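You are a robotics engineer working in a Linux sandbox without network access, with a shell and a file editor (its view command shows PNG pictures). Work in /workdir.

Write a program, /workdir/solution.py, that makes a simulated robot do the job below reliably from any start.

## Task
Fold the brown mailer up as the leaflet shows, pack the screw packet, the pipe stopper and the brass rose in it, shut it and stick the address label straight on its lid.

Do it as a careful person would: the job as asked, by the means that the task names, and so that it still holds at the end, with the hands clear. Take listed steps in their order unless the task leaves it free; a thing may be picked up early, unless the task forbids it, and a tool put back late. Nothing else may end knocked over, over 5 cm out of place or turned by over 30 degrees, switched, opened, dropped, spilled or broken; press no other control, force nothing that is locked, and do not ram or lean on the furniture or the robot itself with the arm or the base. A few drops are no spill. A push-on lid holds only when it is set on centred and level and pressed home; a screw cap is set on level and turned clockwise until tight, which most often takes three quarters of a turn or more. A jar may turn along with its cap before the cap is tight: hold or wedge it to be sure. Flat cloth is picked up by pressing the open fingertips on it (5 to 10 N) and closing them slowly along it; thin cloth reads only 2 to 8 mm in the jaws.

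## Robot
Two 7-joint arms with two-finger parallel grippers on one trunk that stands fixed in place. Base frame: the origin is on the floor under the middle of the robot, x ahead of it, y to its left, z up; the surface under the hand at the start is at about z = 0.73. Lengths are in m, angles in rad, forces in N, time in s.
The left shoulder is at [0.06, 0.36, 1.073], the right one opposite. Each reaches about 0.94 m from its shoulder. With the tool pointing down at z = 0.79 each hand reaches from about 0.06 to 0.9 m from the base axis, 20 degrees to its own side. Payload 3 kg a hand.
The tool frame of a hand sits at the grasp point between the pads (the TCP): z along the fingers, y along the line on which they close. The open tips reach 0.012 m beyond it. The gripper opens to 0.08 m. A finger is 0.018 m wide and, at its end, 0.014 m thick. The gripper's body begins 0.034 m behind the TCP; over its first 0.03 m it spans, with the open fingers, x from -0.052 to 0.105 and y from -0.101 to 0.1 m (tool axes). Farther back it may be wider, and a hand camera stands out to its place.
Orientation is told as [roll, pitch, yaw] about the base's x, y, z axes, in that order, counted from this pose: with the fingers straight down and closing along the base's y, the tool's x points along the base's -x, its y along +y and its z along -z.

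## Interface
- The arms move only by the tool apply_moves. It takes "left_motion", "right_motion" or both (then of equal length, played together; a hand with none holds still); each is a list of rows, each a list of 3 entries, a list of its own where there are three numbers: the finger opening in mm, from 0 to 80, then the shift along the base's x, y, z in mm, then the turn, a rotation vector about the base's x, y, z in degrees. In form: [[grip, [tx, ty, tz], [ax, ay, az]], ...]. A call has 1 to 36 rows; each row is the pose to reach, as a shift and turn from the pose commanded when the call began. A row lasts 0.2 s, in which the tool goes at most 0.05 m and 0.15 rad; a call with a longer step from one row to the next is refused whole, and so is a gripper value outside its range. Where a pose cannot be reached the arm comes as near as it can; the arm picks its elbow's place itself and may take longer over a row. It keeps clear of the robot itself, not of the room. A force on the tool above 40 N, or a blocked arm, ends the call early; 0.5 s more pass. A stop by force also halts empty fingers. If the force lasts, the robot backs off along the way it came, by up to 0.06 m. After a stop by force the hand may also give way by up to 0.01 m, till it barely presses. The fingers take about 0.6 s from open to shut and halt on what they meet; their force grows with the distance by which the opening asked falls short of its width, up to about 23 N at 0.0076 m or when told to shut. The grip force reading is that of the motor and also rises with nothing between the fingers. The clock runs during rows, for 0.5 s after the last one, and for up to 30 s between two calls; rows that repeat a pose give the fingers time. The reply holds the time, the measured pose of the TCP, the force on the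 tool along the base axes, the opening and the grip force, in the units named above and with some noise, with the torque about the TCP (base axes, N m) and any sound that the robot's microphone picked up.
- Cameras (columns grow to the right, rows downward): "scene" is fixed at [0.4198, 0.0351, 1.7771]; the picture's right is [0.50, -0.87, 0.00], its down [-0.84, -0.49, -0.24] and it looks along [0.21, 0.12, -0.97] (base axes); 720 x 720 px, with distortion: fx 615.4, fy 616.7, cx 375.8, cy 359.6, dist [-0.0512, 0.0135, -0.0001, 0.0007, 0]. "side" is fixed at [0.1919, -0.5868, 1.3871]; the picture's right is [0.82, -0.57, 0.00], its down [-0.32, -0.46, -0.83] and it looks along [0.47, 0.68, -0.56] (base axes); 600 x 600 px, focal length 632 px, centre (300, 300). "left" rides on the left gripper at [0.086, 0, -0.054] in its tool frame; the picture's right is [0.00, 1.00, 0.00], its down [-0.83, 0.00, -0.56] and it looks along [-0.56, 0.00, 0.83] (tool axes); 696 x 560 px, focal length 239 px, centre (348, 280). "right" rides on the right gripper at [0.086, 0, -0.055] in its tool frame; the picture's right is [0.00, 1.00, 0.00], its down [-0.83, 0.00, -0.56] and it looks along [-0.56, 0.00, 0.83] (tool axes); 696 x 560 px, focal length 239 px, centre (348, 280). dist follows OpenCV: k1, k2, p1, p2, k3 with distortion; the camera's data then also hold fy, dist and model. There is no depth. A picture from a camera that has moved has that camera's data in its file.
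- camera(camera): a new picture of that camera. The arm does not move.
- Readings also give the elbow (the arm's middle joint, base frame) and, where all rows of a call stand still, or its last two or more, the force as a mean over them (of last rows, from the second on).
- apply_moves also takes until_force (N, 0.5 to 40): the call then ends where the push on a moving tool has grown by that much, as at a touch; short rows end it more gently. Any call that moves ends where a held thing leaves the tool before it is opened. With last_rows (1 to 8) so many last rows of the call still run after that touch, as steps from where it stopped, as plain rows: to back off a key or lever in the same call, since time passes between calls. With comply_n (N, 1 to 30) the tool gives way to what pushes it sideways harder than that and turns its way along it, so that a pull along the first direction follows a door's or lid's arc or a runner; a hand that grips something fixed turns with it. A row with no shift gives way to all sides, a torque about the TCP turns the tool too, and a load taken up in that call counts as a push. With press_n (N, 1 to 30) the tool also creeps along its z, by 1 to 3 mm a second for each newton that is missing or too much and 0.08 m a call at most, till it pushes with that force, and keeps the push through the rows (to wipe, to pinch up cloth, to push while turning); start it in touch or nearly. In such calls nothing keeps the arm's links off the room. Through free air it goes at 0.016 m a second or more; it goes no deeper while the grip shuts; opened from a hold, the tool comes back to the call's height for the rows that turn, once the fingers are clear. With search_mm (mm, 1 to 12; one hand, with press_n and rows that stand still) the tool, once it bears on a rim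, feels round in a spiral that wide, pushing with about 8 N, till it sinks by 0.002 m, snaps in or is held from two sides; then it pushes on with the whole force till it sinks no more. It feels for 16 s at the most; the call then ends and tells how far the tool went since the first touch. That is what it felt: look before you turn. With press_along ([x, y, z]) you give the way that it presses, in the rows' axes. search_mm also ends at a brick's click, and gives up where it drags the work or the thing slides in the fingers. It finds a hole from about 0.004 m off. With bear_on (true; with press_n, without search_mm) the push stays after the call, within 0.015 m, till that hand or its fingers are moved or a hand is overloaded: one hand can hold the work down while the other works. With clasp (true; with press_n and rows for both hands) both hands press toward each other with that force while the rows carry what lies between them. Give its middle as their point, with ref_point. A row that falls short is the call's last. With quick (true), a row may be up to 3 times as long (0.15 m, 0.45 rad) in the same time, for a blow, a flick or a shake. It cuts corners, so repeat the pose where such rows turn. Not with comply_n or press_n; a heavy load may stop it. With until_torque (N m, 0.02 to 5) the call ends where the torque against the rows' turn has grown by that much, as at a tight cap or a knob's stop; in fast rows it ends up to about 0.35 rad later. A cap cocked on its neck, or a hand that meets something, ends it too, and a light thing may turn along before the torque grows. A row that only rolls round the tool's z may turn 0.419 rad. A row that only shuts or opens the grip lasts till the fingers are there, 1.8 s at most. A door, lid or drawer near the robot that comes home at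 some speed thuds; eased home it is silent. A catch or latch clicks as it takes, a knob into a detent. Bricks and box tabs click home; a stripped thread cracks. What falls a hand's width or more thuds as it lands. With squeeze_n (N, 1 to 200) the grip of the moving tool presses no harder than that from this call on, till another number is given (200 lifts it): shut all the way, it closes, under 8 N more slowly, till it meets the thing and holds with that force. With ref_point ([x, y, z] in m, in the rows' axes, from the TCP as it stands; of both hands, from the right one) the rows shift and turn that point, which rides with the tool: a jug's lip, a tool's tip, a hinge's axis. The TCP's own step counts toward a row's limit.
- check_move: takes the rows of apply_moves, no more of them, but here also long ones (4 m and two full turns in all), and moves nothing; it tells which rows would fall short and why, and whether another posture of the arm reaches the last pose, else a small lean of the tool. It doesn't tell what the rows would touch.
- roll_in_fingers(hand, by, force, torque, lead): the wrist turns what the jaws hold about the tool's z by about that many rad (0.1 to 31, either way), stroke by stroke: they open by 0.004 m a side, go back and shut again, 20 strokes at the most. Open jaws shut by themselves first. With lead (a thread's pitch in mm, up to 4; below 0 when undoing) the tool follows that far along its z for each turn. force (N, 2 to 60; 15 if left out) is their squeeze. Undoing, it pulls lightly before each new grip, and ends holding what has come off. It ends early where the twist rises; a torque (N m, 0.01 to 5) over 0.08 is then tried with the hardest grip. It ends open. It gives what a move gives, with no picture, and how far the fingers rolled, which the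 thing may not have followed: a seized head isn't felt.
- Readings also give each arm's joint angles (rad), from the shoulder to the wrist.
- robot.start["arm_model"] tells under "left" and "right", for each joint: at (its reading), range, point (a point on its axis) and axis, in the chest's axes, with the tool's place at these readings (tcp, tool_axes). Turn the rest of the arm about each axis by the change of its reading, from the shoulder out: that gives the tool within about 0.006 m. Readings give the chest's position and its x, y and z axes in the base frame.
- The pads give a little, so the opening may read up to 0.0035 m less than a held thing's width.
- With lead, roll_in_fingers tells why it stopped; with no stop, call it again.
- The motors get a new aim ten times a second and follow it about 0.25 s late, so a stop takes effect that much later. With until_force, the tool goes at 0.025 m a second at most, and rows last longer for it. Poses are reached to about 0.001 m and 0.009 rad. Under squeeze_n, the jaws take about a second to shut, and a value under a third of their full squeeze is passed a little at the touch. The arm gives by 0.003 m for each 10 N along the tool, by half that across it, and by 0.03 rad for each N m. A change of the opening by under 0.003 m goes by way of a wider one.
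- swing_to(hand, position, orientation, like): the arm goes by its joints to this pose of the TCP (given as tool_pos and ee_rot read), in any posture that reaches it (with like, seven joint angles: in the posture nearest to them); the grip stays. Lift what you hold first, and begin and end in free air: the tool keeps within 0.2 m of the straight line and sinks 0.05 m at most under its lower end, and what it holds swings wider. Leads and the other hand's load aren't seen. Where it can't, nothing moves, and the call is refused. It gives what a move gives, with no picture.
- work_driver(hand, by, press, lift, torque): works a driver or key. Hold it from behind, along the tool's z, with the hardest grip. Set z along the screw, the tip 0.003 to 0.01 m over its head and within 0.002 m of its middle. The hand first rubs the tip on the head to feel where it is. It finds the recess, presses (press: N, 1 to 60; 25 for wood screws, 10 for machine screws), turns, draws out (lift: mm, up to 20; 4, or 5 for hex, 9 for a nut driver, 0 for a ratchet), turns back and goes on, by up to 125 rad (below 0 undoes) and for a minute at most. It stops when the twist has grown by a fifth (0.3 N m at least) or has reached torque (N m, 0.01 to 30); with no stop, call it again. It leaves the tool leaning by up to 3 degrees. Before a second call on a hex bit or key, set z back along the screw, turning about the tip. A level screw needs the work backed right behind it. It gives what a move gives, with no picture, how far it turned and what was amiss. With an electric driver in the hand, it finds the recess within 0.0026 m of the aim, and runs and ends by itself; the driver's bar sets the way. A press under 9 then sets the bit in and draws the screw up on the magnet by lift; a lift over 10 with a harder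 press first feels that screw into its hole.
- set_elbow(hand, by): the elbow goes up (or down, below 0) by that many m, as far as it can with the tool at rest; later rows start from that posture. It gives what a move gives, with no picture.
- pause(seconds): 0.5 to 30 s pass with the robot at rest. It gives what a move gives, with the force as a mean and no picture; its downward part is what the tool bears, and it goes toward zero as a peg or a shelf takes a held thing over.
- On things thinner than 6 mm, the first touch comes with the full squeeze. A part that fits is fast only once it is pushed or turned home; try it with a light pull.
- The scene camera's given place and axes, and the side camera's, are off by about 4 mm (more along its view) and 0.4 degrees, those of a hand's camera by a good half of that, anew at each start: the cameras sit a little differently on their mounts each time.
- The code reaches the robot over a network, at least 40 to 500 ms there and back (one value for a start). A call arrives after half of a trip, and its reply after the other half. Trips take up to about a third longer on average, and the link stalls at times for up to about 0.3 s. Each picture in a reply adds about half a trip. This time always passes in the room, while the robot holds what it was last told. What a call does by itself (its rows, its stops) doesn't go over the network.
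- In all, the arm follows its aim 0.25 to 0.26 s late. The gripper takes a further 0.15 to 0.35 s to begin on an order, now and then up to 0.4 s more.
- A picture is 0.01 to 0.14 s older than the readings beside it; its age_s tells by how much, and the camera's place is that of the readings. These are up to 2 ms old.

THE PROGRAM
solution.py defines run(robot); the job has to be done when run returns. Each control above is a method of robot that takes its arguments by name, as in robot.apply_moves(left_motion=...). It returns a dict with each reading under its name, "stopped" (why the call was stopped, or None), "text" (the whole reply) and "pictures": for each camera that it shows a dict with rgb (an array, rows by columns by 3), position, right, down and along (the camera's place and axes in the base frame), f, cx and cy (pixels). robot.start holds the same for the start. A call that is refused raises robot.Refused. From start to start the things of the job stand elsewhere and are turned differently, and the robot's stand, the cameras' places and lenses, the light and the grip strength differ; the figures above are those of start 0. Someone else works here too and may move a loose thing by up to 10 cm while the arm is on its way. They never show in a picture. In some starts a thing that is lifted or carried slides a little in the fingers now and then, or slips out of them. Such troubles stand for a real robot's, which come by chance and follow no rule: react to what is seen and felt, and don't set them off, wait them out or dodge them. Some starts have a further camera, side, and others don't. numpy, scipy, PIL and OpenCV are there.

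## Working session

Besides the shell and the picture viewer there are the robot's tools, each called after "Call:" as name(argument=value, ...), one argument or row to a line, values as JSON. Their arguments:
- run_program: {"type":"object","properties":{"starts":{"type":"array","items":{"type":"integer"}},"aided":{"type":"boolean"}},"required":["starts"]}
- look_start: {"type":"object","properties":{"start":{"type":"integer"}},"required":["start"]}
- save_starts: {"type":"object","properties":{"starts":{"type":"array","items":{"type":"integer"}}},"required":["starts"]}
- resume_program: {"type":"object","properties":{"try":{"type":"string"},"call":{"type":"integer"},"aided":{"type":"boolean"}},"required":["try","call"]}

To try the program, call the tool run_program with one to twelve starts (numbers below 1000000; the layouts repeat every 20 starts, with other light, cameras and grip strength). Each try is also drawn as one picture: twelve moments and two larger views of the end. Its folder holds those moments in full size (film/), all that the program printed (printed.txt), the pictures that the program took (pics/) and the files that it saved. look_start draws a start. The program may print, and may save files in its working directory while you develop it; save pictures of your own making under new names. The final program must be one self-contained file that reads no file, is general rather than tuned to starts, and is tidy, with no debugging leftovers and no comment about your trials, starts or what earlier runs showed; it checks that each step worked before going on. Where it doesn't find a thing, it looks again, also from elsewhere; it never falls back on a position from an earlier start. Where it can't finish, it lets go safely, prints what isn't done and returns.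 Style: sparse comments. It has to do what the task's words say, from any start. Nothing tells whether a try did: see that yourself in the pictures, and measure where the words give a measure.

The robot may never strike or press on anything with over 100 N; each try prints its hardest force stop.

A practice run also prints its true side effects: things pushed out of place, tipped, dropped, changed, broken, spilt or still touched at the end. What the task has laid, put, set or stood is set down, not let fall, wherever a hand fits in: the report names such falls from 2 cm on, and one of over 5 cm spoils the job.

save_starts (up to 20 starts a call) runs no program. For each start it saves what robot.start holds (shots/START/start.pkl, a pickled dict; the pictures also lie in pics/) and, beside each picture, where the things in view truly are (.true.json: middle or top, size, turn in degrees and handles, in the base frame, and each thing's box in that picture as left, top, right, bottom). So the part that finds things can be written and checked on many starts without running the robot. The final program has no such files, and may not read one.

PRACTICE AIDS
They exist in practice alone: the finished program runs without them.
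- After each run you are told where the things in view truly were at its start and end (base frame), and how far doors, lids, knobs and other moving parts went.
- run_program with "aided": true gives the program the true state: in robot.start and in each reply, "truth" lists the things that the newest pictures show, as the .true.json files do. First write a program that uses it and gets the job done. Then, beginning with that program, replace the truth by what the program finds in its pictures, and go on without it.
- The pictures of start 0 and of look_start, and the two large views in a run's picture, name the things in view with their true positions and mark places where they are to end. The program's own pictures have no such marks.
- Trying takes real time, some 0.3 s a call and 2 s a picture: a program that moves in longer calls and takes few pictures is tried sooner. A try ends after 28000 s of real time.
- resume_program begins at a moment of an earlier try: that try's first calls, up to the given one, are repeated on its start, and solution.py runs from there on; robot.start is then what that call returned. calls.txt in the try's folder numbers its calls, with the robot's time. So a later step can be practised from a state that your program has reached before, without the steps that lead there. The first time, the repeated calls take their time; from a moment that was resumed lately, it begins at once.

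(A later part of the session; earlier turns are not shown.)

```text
truly, parts that move: brown mailer right back ear turns from 90 (shut) to 0 (open) degrees: 0 at the start, -26.4 to 150.9 on the way, 89.5 at the end; brown mailer right wall top turns from 90 (shut) to 0 (open) degrees: -0 at the start, -0.9 to 101.4 on the way, 90 at the end; brown mailer right inner wall turns from 90 (shut) to 0 (open) degrees: -0 at the start, -0 to 111.3 on the way, 89.3 at the end; brown mailer right outer wall turns from 90 (shut) to 0 (open) degrees: 0 at the start, -3 to 90.4 on the way, 89.5 at the end; brown mailer right lid wing turns from 90 (shut) to 0 (open) degrees: 0 at the start, 0 to 163.2 on the way, 91.5 at the end; brown mailer left inner wall turns from 90 (shut) to 0 (open) degrees: -0 at the start, -10.4 to 108.8 on the way, 91.6 at the end; brown mailer right front ear turns from 90 (shut) to 0 (open) degrees: -0 at the start, -27.8 to 155.8 on the way, 89.4 at the end; brown mailer back wall turns from 90 (shut) to 0 (open) degrees: -0 at the start, -0.1 to 147.4 on the way, 91.2 at the end
trying again: stopped in row 12 (left hand): the held thing left the tool; the commanded pose is now the measured one
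done

start 193: the program ran to its end; ended at 924 s after 424 calls; force stops 0; side effects: parcel label is still touched; picture: runs/101_start193/film.png
truly, at the start (base frame, m): brown mailer middle [0.488, 0.031, 0.743], turned -90.0 degrees; screw packet middle [0.611, 0.221, 0.75], turned 19.0 degrees; brown mailer inside top [0.492, 0.031, 0.745], turned -90.0 degrees; pipe stopper middle [0.652, 0.309, 0.75], turned 41.0 degrees; brass rose middle [0.507, 0.372, 0.75], turned 41.0 degrees; address label middle [0.542, -0.269, 0.817], turned -90.0 degrees; brown mailer right outer wall middle [0.488, -0.087, 0.743], turned to 0.0 degrees (shut 90.0, open 0.0); brown mailer right wall top middle [0.488, -0.12, 0.743], turned to -0.0 degrees (shut 90.0, open 0.0); brown mailer right front ear middle [0.408, -0.077, 0.743], turned to -0.0 degrees (shut 90.0, open 0.0); brown mailer right inner wall middle [0.487, -0.152, 0.743], turned to -0.0 degrees (shut 90.0, open 0.0); brown mailer right back ear middle [0.567, -0.077, 0.743], turned to 0.0 degrees (shut 90.0, open 0.0); brown mailer front wall middle [0.407, 0.031, 0.743], turned to 0.0 degrees (shut 90.0, open 0.0); brown mailer back wall middle [0.569, 0.031, 0.743], turned to -0.0 degrees (shut 90.0, open 0.0); teal job board middle [0.563, 0.031, 0.736], turned -90.0 degrees; brown mailer right lid wing middle [0.648, -0.068, 0.743], turned to 0.0 degrees (shut 90.0, open 0.0); brown mailer lid middle [0.648, 0.03, 0.743], turned to -0.0 degrees (shut 90.0, open 0.0)
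truly, at the end (base frame, m): brown mailer middle [0.499, 0.048, 0.743], turned -89.0 degrees; screw packet middle [0.528, 0.049, 0.753], turned 92.0 degrees; brown mailer inside top [0.503, 0.048, 0.745], turned -89.0 degrees; pipe stopper middle [0.486, 0.076, 0.753], turned 100.0 degrees; brass rose middle [0.487, 0.017, 0.753], turned 91.0 degrees; address label middle [0.483, -0.159, 0.861], turned -89.0 degrees; brown mailer left wall top middle [0.498, 0.133, 0.803], turned to 86.4 degrees (shut 90.0, open 0.0); brown mailer right wall top middle [0.501, -0.037, 0.803], turned to 89.0 degrees (shut 90.0, open 0.0); brown mailer left outer wall middle [0.498, 0.137, 0.773], turned to 89.5 degrees (shut 90.0, open 0.0); brown mailer right outer wall middle [0.501, -0.04, 0.773], turned to 89.5 degrees (shut 90.0, open 0.0); brown mailer left back ear middle [0.526, 0.134, 0.771], turned to 89.5 degrees (shut 90.0, open 0.0); brown mailer right back ear middle [0.529, -0.036, 0.771], turned to 89.5 degrees (shut 90.0, open 0.0); brown mailer left inner wall middle [0.498, 0.13, 0.774], turned to 92.9 degrees (shut 90.0, open 0.0); brown mailer left lid wing middle [0.499, 0.125, 0.779], turned to 91.3 degrees (shut 90.0, open 0.0); brown mailer right lid wing middle [0.501, -0.028, 0.779], turned to 91.9 degrees (shut 90.0, open 0.0); brown mailer right inner wall middle [0.501, -0.033, 0.774], turned to 90.3 degrees (shut 90.0, open 0.0)
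truly, parts that move: brown mailer right outer wall turns from 90 (shut) to 0 (open) degrees: 0 at the start, -0.3 to 90.4 on the way, 89.5 at the end; brown mailer right wall top turns from 90 (shut) to 0 (open) degrees: -0 at the start, -0.9 to 97.6 on the way, 89 at the end; brown mailer right front ear turns from 90 (shut) to 0 (open) degrees: -0 at the start, -24.5 to 156.2 on the way, 89.4 at the end; brown mailer right inner wall turns from 90 (shut) to 0 (open) degrees: -0 at the start, -0 to 109.7 on the way, 90.3 at the end; brown mailer right back ear turns from 90 (shut) to 0 (open) degrees: 0 at the start, -27.8 to 149.4 on the way, 89.5 at the end; brown mailer front wall turns from 90 (shut) to 0 (open) degrees: 0 at the start, 0 to 147 on the way, 83.5 at the end; brown mailer back wall turns from 90 (shut) to 0 (open) degrees: -0 at the start, -0.1 to 148.2 on the way, 91.3 at the end; brown mailer right lid wing turns from 90 (shut) to 0 (open) degrees: 0 at the start, 0 to 170.4 on the way, 91.9 at the end
trying again: the label does not come off
trying again: the label does not come off
trying again: the label does not come off
trying again: the label does not come off
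trying again: the label is not to be seen
stopped (it did not work); not done: stick on the label
```

```bash
cd /workdir; python3 - <<'E'
import cv2,numpy as np,glob
ims=[]
for s in [172,181]+list(range(184,194)):
    f=sorted(glob.glob(f'runs/101_start{s}/pics/*_right.png'))[-1]
    i=cv2.resize(cv2.imread(f)[170:450,190:510],(320,280)); cv2.putText(i,str(s),(5,22),0,0.8,(0,255,255),2); ims.append(i)
cv2.imwrite('/tmp/ends.png',np.vstack([np.hstack(ims[k:k+4]) for k in (0,4,8)]))
fs=sorted(glob.glob('runs/101_start193/pics/*_right.png'))[-16:]; ims=[]
for f in fs:
    i=cv2.resize(cv2.imread(f),(348,280)); cv2.putText(i,f.split('/')[-1][:3],(5,22),0,0.8,(0,255,255),2); ims.append(i)
cv2.imwrite('/tmp/l193.png',np.vstack([np.hstack(ims[k:k+4]) for k in (0,4,8,12)]))
E
tail -125 runs/101_start193/calls.txt | head -50 | tr '\n' ';'; sed -n '/^class Arms/,$p' dev/arms.py
```

```text
300 727.1 s apply_moves;301 730.5 s apply_moves;302 732.0 s apply_moves;303 733.4 s swing_to;304 735.0 s apply_moves;305 735.1 s camera;306 735.3 s camera;307 735.6 s camera;308 741.5 s apply_moves;309 742.9 s apply_moves;310 745.3 s apply_moves;311 748.7 s apply_moves;312 752.3 s pause;313 755.5 s apply_moves;314 761.9 s apply_moves;315 765.9 s apply_moves;316 767.5 s apply_moves;317 768.7 s apply_moves;318 770.5 s apply_moves;319 771.9 s apply_moves;320 782.5 s pause;321 785.5 s apply_moves;322 786.9 s apply_moves;323 789.1 s apply_moves;324 789.2 s camera;325 789.4 s camera;326 789.6 s camera;327 795.1 s apply_moves;328 795.2 s camera;329 797.7 s apply_moves;330 797.8 s camera;331 799.3 s apply_moves;332 801.6 s apply_moves;333 803.0 s apply_moves;334 804.2 s apply_moves;335 806.0 s apply_moves;336 807.2 s apply_moves;337 808.1 s apply_moves;338 809.9 s apply_moves;339 810.7 s apply_moves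;340 813.4 s apply_moves;341 815.9 s apply_moves;342 816.1 s camera;343 816.3 s camera;344 816.5 s camera;345 821.1 s apply_moves;346 821.2 s camera;347 823.7 s apply_moves;348 823.8 s camera;349 825.2 s apply_moves;class Arms:
    """Moves the fingertips in the mailer's frame."""

    def __init__(self, robot):
        self.robot, self.last = robot, robot.start
        self.frame(0, 0, 0)
        self.aim, self.grip, self.clicks = {}, {}, 0
        for h in HANDS:
            self.aim[h] = self.measured(h)
            self.grip[h] = min(80.0, self.width(h))

    def frame(self, x, y, yaw):
        self.O, self.F, self.yaw = V(x, y, BOARD_TOP), rot(Z, yaw), yaw

    def shift(self, by, turn=0):
        self.frame(*(self.O + by)[:2], self.yaw + turn)

    def measured(self, h):
        R = Rot.from_euler("xyz", self.last[h + "_ee_rot"]).as_matrix() @ DOWN
        return 1000 * np.array(self.last[h + "_tool_pos"]), R

    def local(self, h, p, R):
        a = Rot.from_matrix(self.F.T @ R @ DOWN).as_euler("XYZ", degrees=True)
        yaw = a[2] - 360 * round((a[2] + 70 * SIDE[h]) / 360)
        return self.F.T @ (p + R[:, 2] * TIP - self.O), ori(yaw, a[1], -a[0])

    def attitude(self, h, R):
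        return self.local(h, self.O, self.F @ R)[1]

    def base(self, p, o):
        R = self.F @ mat(o)
        return self.O + self.F @ p - R[:, 2] * TIP, R

    def at(self, h):
        return self.local(h, *self.measured(h))[0]

    def cmd(self, h):
        return self.local(h, *self.aim[h])[0]

    def axis(self, h):
        return self.F.T @ self.aim[h][1][:, 2]

    def stretch(self, h, p):
        """The level distance of a place from the hand's shoulder."""
        return np.linalg.norm((self.O + self.F @ p - V(60, 360 * SIDE[h], 0))[:2])

    def force(self, h):
        return self.F.T @ np.array(self.last[h + "_contact_force"])

    def width(self, h):
        return 1000 * self.last[h + "_gripper_width"]

    def gripper(self, h):
        """The corners of the body and the fingers, in the base frame."""
        (p, R), g = self.measured(h), self.width(h) / 2
        finger = V(*[(x, g + y, z) for x in (-11, 11) for y, z in ((-2, 14), (17, 14), (29, -34), (-2, -34))])
        body = V(*[(x, y, z) for x in (-20, 20) for y in (-101, 101) for z in (-33, -70)])
        return [part @ R.T + p for part in (finger, finger * (1, -1, 1), body)]

    def call(self, control, **args):
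        try:
            reply = getattr(self.robot, control)(**args)
        except self.robot.Refused as refusal:
            raise Trouble(str(refusal))
        self.clicks += "click" in reply["text"]
        return reply

    def dwell(self, seconds):
        """A crease that is held bent springs back less."""
        self.call("pause", seconds=seconds)

    def sync(self, h):
        """Takes the aim from the readings, allowing for the arm's give."""
        p, R = self.measured(h)
        f, z = np.array(self.last[h + "_contact_force"]), R[:, 2]
        if Rot.from_matrix(R @ self.aim[h][1].T).magnitude() < 0.04:
            R = self.aim[h][1]
        self.aim[h] = p - 0.15 * (f + z * (f @ z)), R

    def elbow_out(self, h):
        """Swings the elbow to the side, which keeps the wrist away from its singular pose."""
        p, R = self.aim[h]
        try:
            self.last = self.call("swing_to", hand=h, position=(p / 1000).tolist(), like=ELBOW_OUT,
                                  orientation=Rot.from_matrix(R @ DOWN).as_euler("xyz").tolist())
        except Trouble:
            return
        if self.last["stopped"]:
            raise Trouble(self.last["stopped"])

    def rows(self, ways, step, turn):
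        """Cuts waypoints (place[, attitude[, opening]]; None keeps a value) into rows."""
        now = {h: (*self.local(h, *self.aim[h]), self.grip[h]) for h in ways}
        rows = {h: [] for h in ways}
        for k in range(max(map(len, ways.values()))):
            to, n = {}, 1
            for h, way in ways.items():
                w = way[k] if k < len(way) else ()
                w = (w if isinstance(w, tuple) else (w,)) + (None,) * 3
                to[h] = [a if b is None else b for a, b in zip(now[h], w)]
                far, angle = (np.linalg.norm(to[h][i] - now[h][i]) for i in (0, 1))
                n = max(n, math.ceil(max(far / step, angle / turn) - 1e-6))
            for h in ways:
                for t in np.arange(1, n + 1) / n:
                    rows[h].append((*(a + (b - a) * t for a, b in zip(now[h][:2], to[h])), to[h][2]))
            now = to
        return rows

    def go(self, ways, step=40, turn=7.5, hold=0, carry=False, **how):
        """Plays waypoints for one hand or both, and raises Trouble where they are cut short."""
        rows = self.rows({h: w if isinstance(w, list) else [w] for h, w in ways.items()}, step, turn)
        rows = {h: r + [r[-1]] * hold for h, r in rows.items()}
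        if "press_along" in how:
            how["press_along"] = (self.F @ how["press_along"]).tolist()
        for _ in range(20):
            motion, idle = {}, {h: self.cmd(h) for h in HANDS if h not in rows}
            for h, r in rows.items():
                p0, R0 = self.aim[h]
                motion[h + "_motion"] = [
                    [float(g), (p - p0).tolist(), Rot.from_matrix(R @ R0.T).as_rotvec(degrees=True).tolist()]
                    for p, R, g in ((*self.base(*row[:2]), row[2]) for row in r[:36])]
            self.last = self.call("apply_moves", **motion, **how)
            stop = self.last["stopped"] or ""
            row = re.search(r"in row (\d+)", stop)
            done = min(max(int(row[1]), 1) if row else 36, len(r))
            for h, r in rows.items():
                self.aim[h], self.grip[h] = self.base(*r[done - 1][:2]), r[done - 1][2]
            for h in HANDS if stop else rows if "press_n" in how else ():
                self.sync(h)
            if "held thing" in stop and not carry:
                # Card that snaps between the jaws reads as a lost hold, and the other hand stops pushing.
                if idle:
                    self.go(idle, step=2.5)
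                done -= 1
            elif stop or any(np.linalg.norm(self.measured(h)[0] - self.aim[h][0]) > 22 for h in rows):
                raise Trouble(stop or "a pose was out of reach")
            if done == len(r):
                return
            rows = self.rows({h: r[done:] for h, r in rows.items()}, step, turn)
        raise Trouble("a move kept being cut short")


def ease(p, o=None, g=None, heights=(22, 12, 6, 3, 1, 0)):
    return [(p + Z * z, o, g) for z in heights]


def bear_down(A, h, push):
    A.go({h: A.cmd(h) + (A.force(h) - push) * V(0.25, 0.25, 0.36)}, step=2, hold=1)


def hold_down(A, h, spot, o, g=76, push=27):
    """Pins flat card to the board with the open fingertips."""
    A.go({h: ease(V(*spot, 2), o, g, (31, 18, 11, 8, 6.5, 5, 3.5, 2, 1, 0))}, hold=1)
    bear_down(A, h, Z * push)


def lift_off(A, h):
    return [A.at(h) + Z * 3, A.at(h) + Z * 25]


def park(A, height=150):
    """Takes both hands to where their cameras see the mailer from its sides."""
    A.go({h: [V(*A.cmd(h)[:2], max(130, A.cmd(h)[2])), (V(20, 200 * SIDE[h], height), out(h), 80)] for h in HANDS}, hold=1)
    for h, s in SIDE.items():
        for away in (V(0, 0, 125), V(30, 70 * s, 150), V(-20, 120 * s, 135)):
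            if A.last[h + "_elbow"][2] > 1.32:
                A.go({h: A.cmd(h) + away})
                A.elbow_out(h)
                A.go({h: A.cmd(h) - away}, hold=1)


def back_out(A):
    """Lets go and draws both hands clear of the mailer, wherever they are."""
    for h in HANDS:
        A.sync(h)
        p = A.at(h) - A.axis(h) * 2
        q = p - A.axis(h) * 45
        top = 230 if q[0] > -30 and abs(q[1]) < 190 else 140
        for way in ([(p, None, min(80, A.width(h) + 14))] * 3 + [q], V(q[0], q[1], top), (V(20, 200 * SIDE[h], top), out(h))):
            try:
                A.go({h: way}, step=20, squeeze_n=200)
            except Trouble:
                A.sync(h)
```

View /tmp/ends.png

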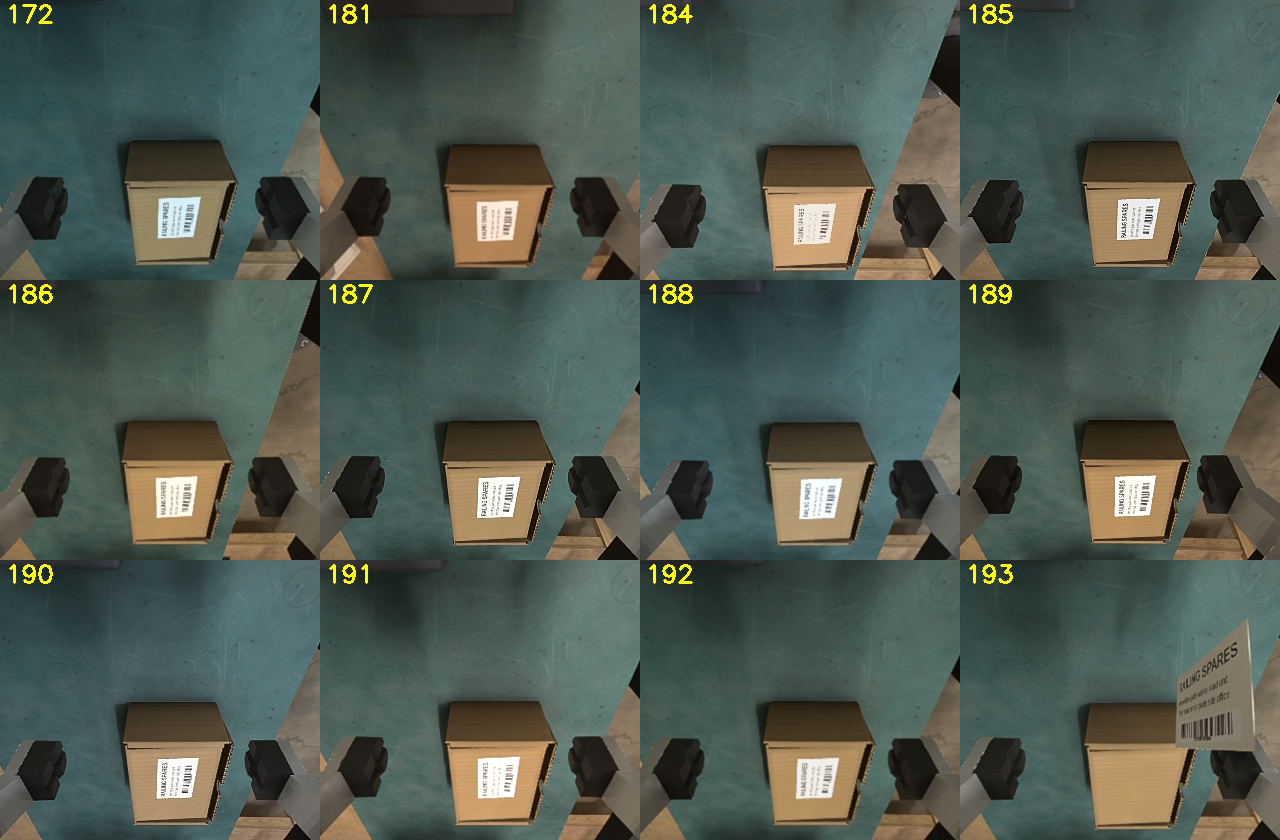

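View /tmp/l193.png

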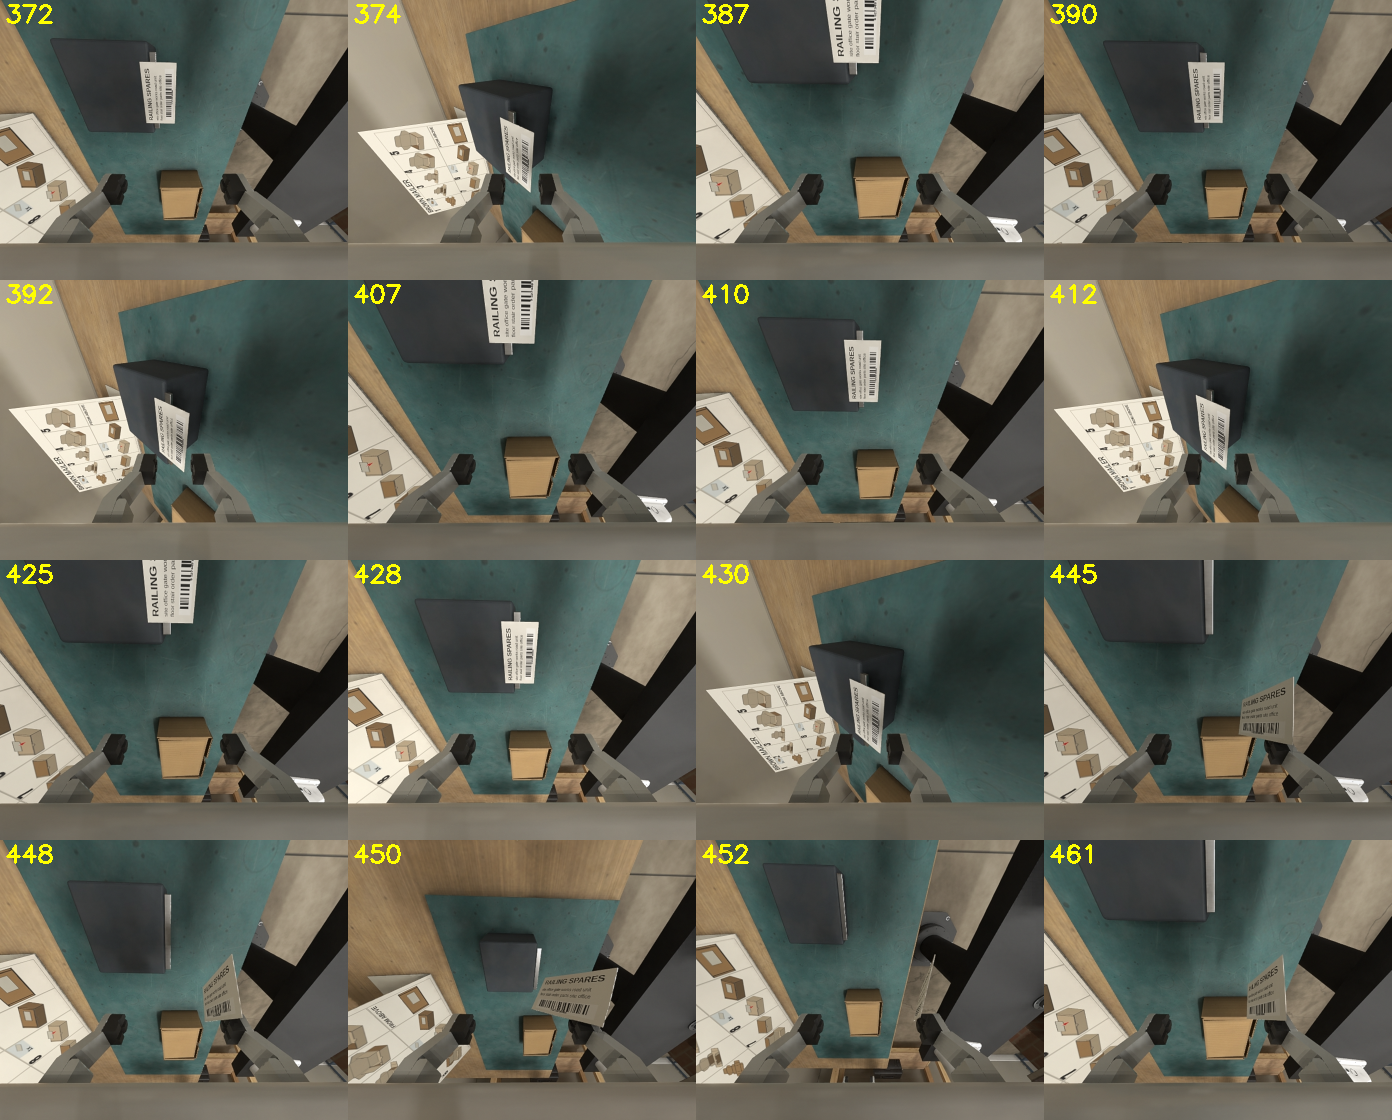

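```bash
cd /workdir; cmp solution.py dev/final_c.py && echo same; grep -c "truth\|open(" solution.py; python3 - <<'E'
import cv2,numpy as np,glob
ims=[]
for f in sorted(glob.glob('runs/101_start172/pics/*_scene.png'))[-5:-2]:
    ims.append(cv2.resize(cv2.imread(f)[230:560,230:560],(440,440)))
cv2.imwrite('/tmp/p172.png',np.hstack(ims))
E
```

```text
same
0
```

View /tmp/p172.png

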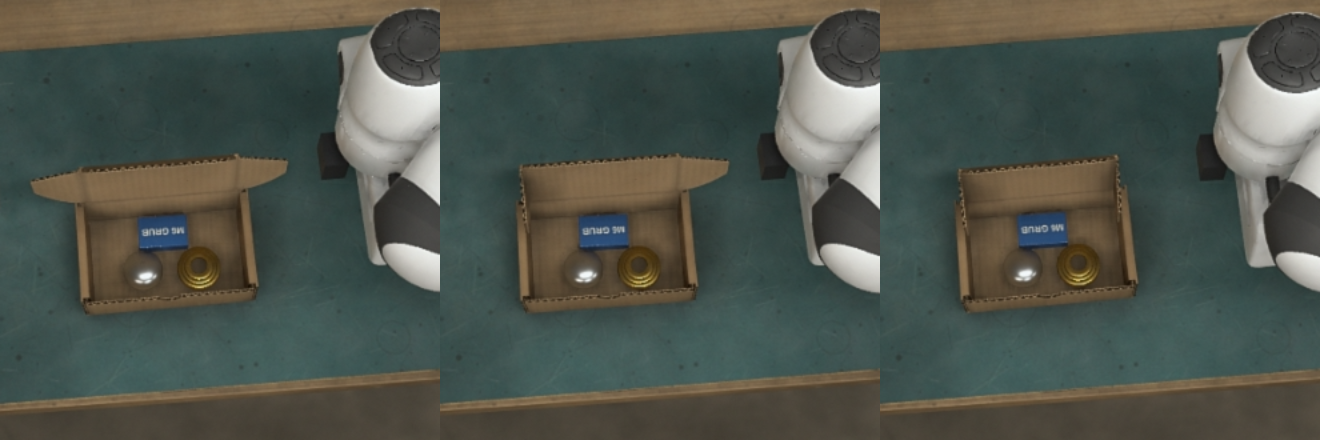

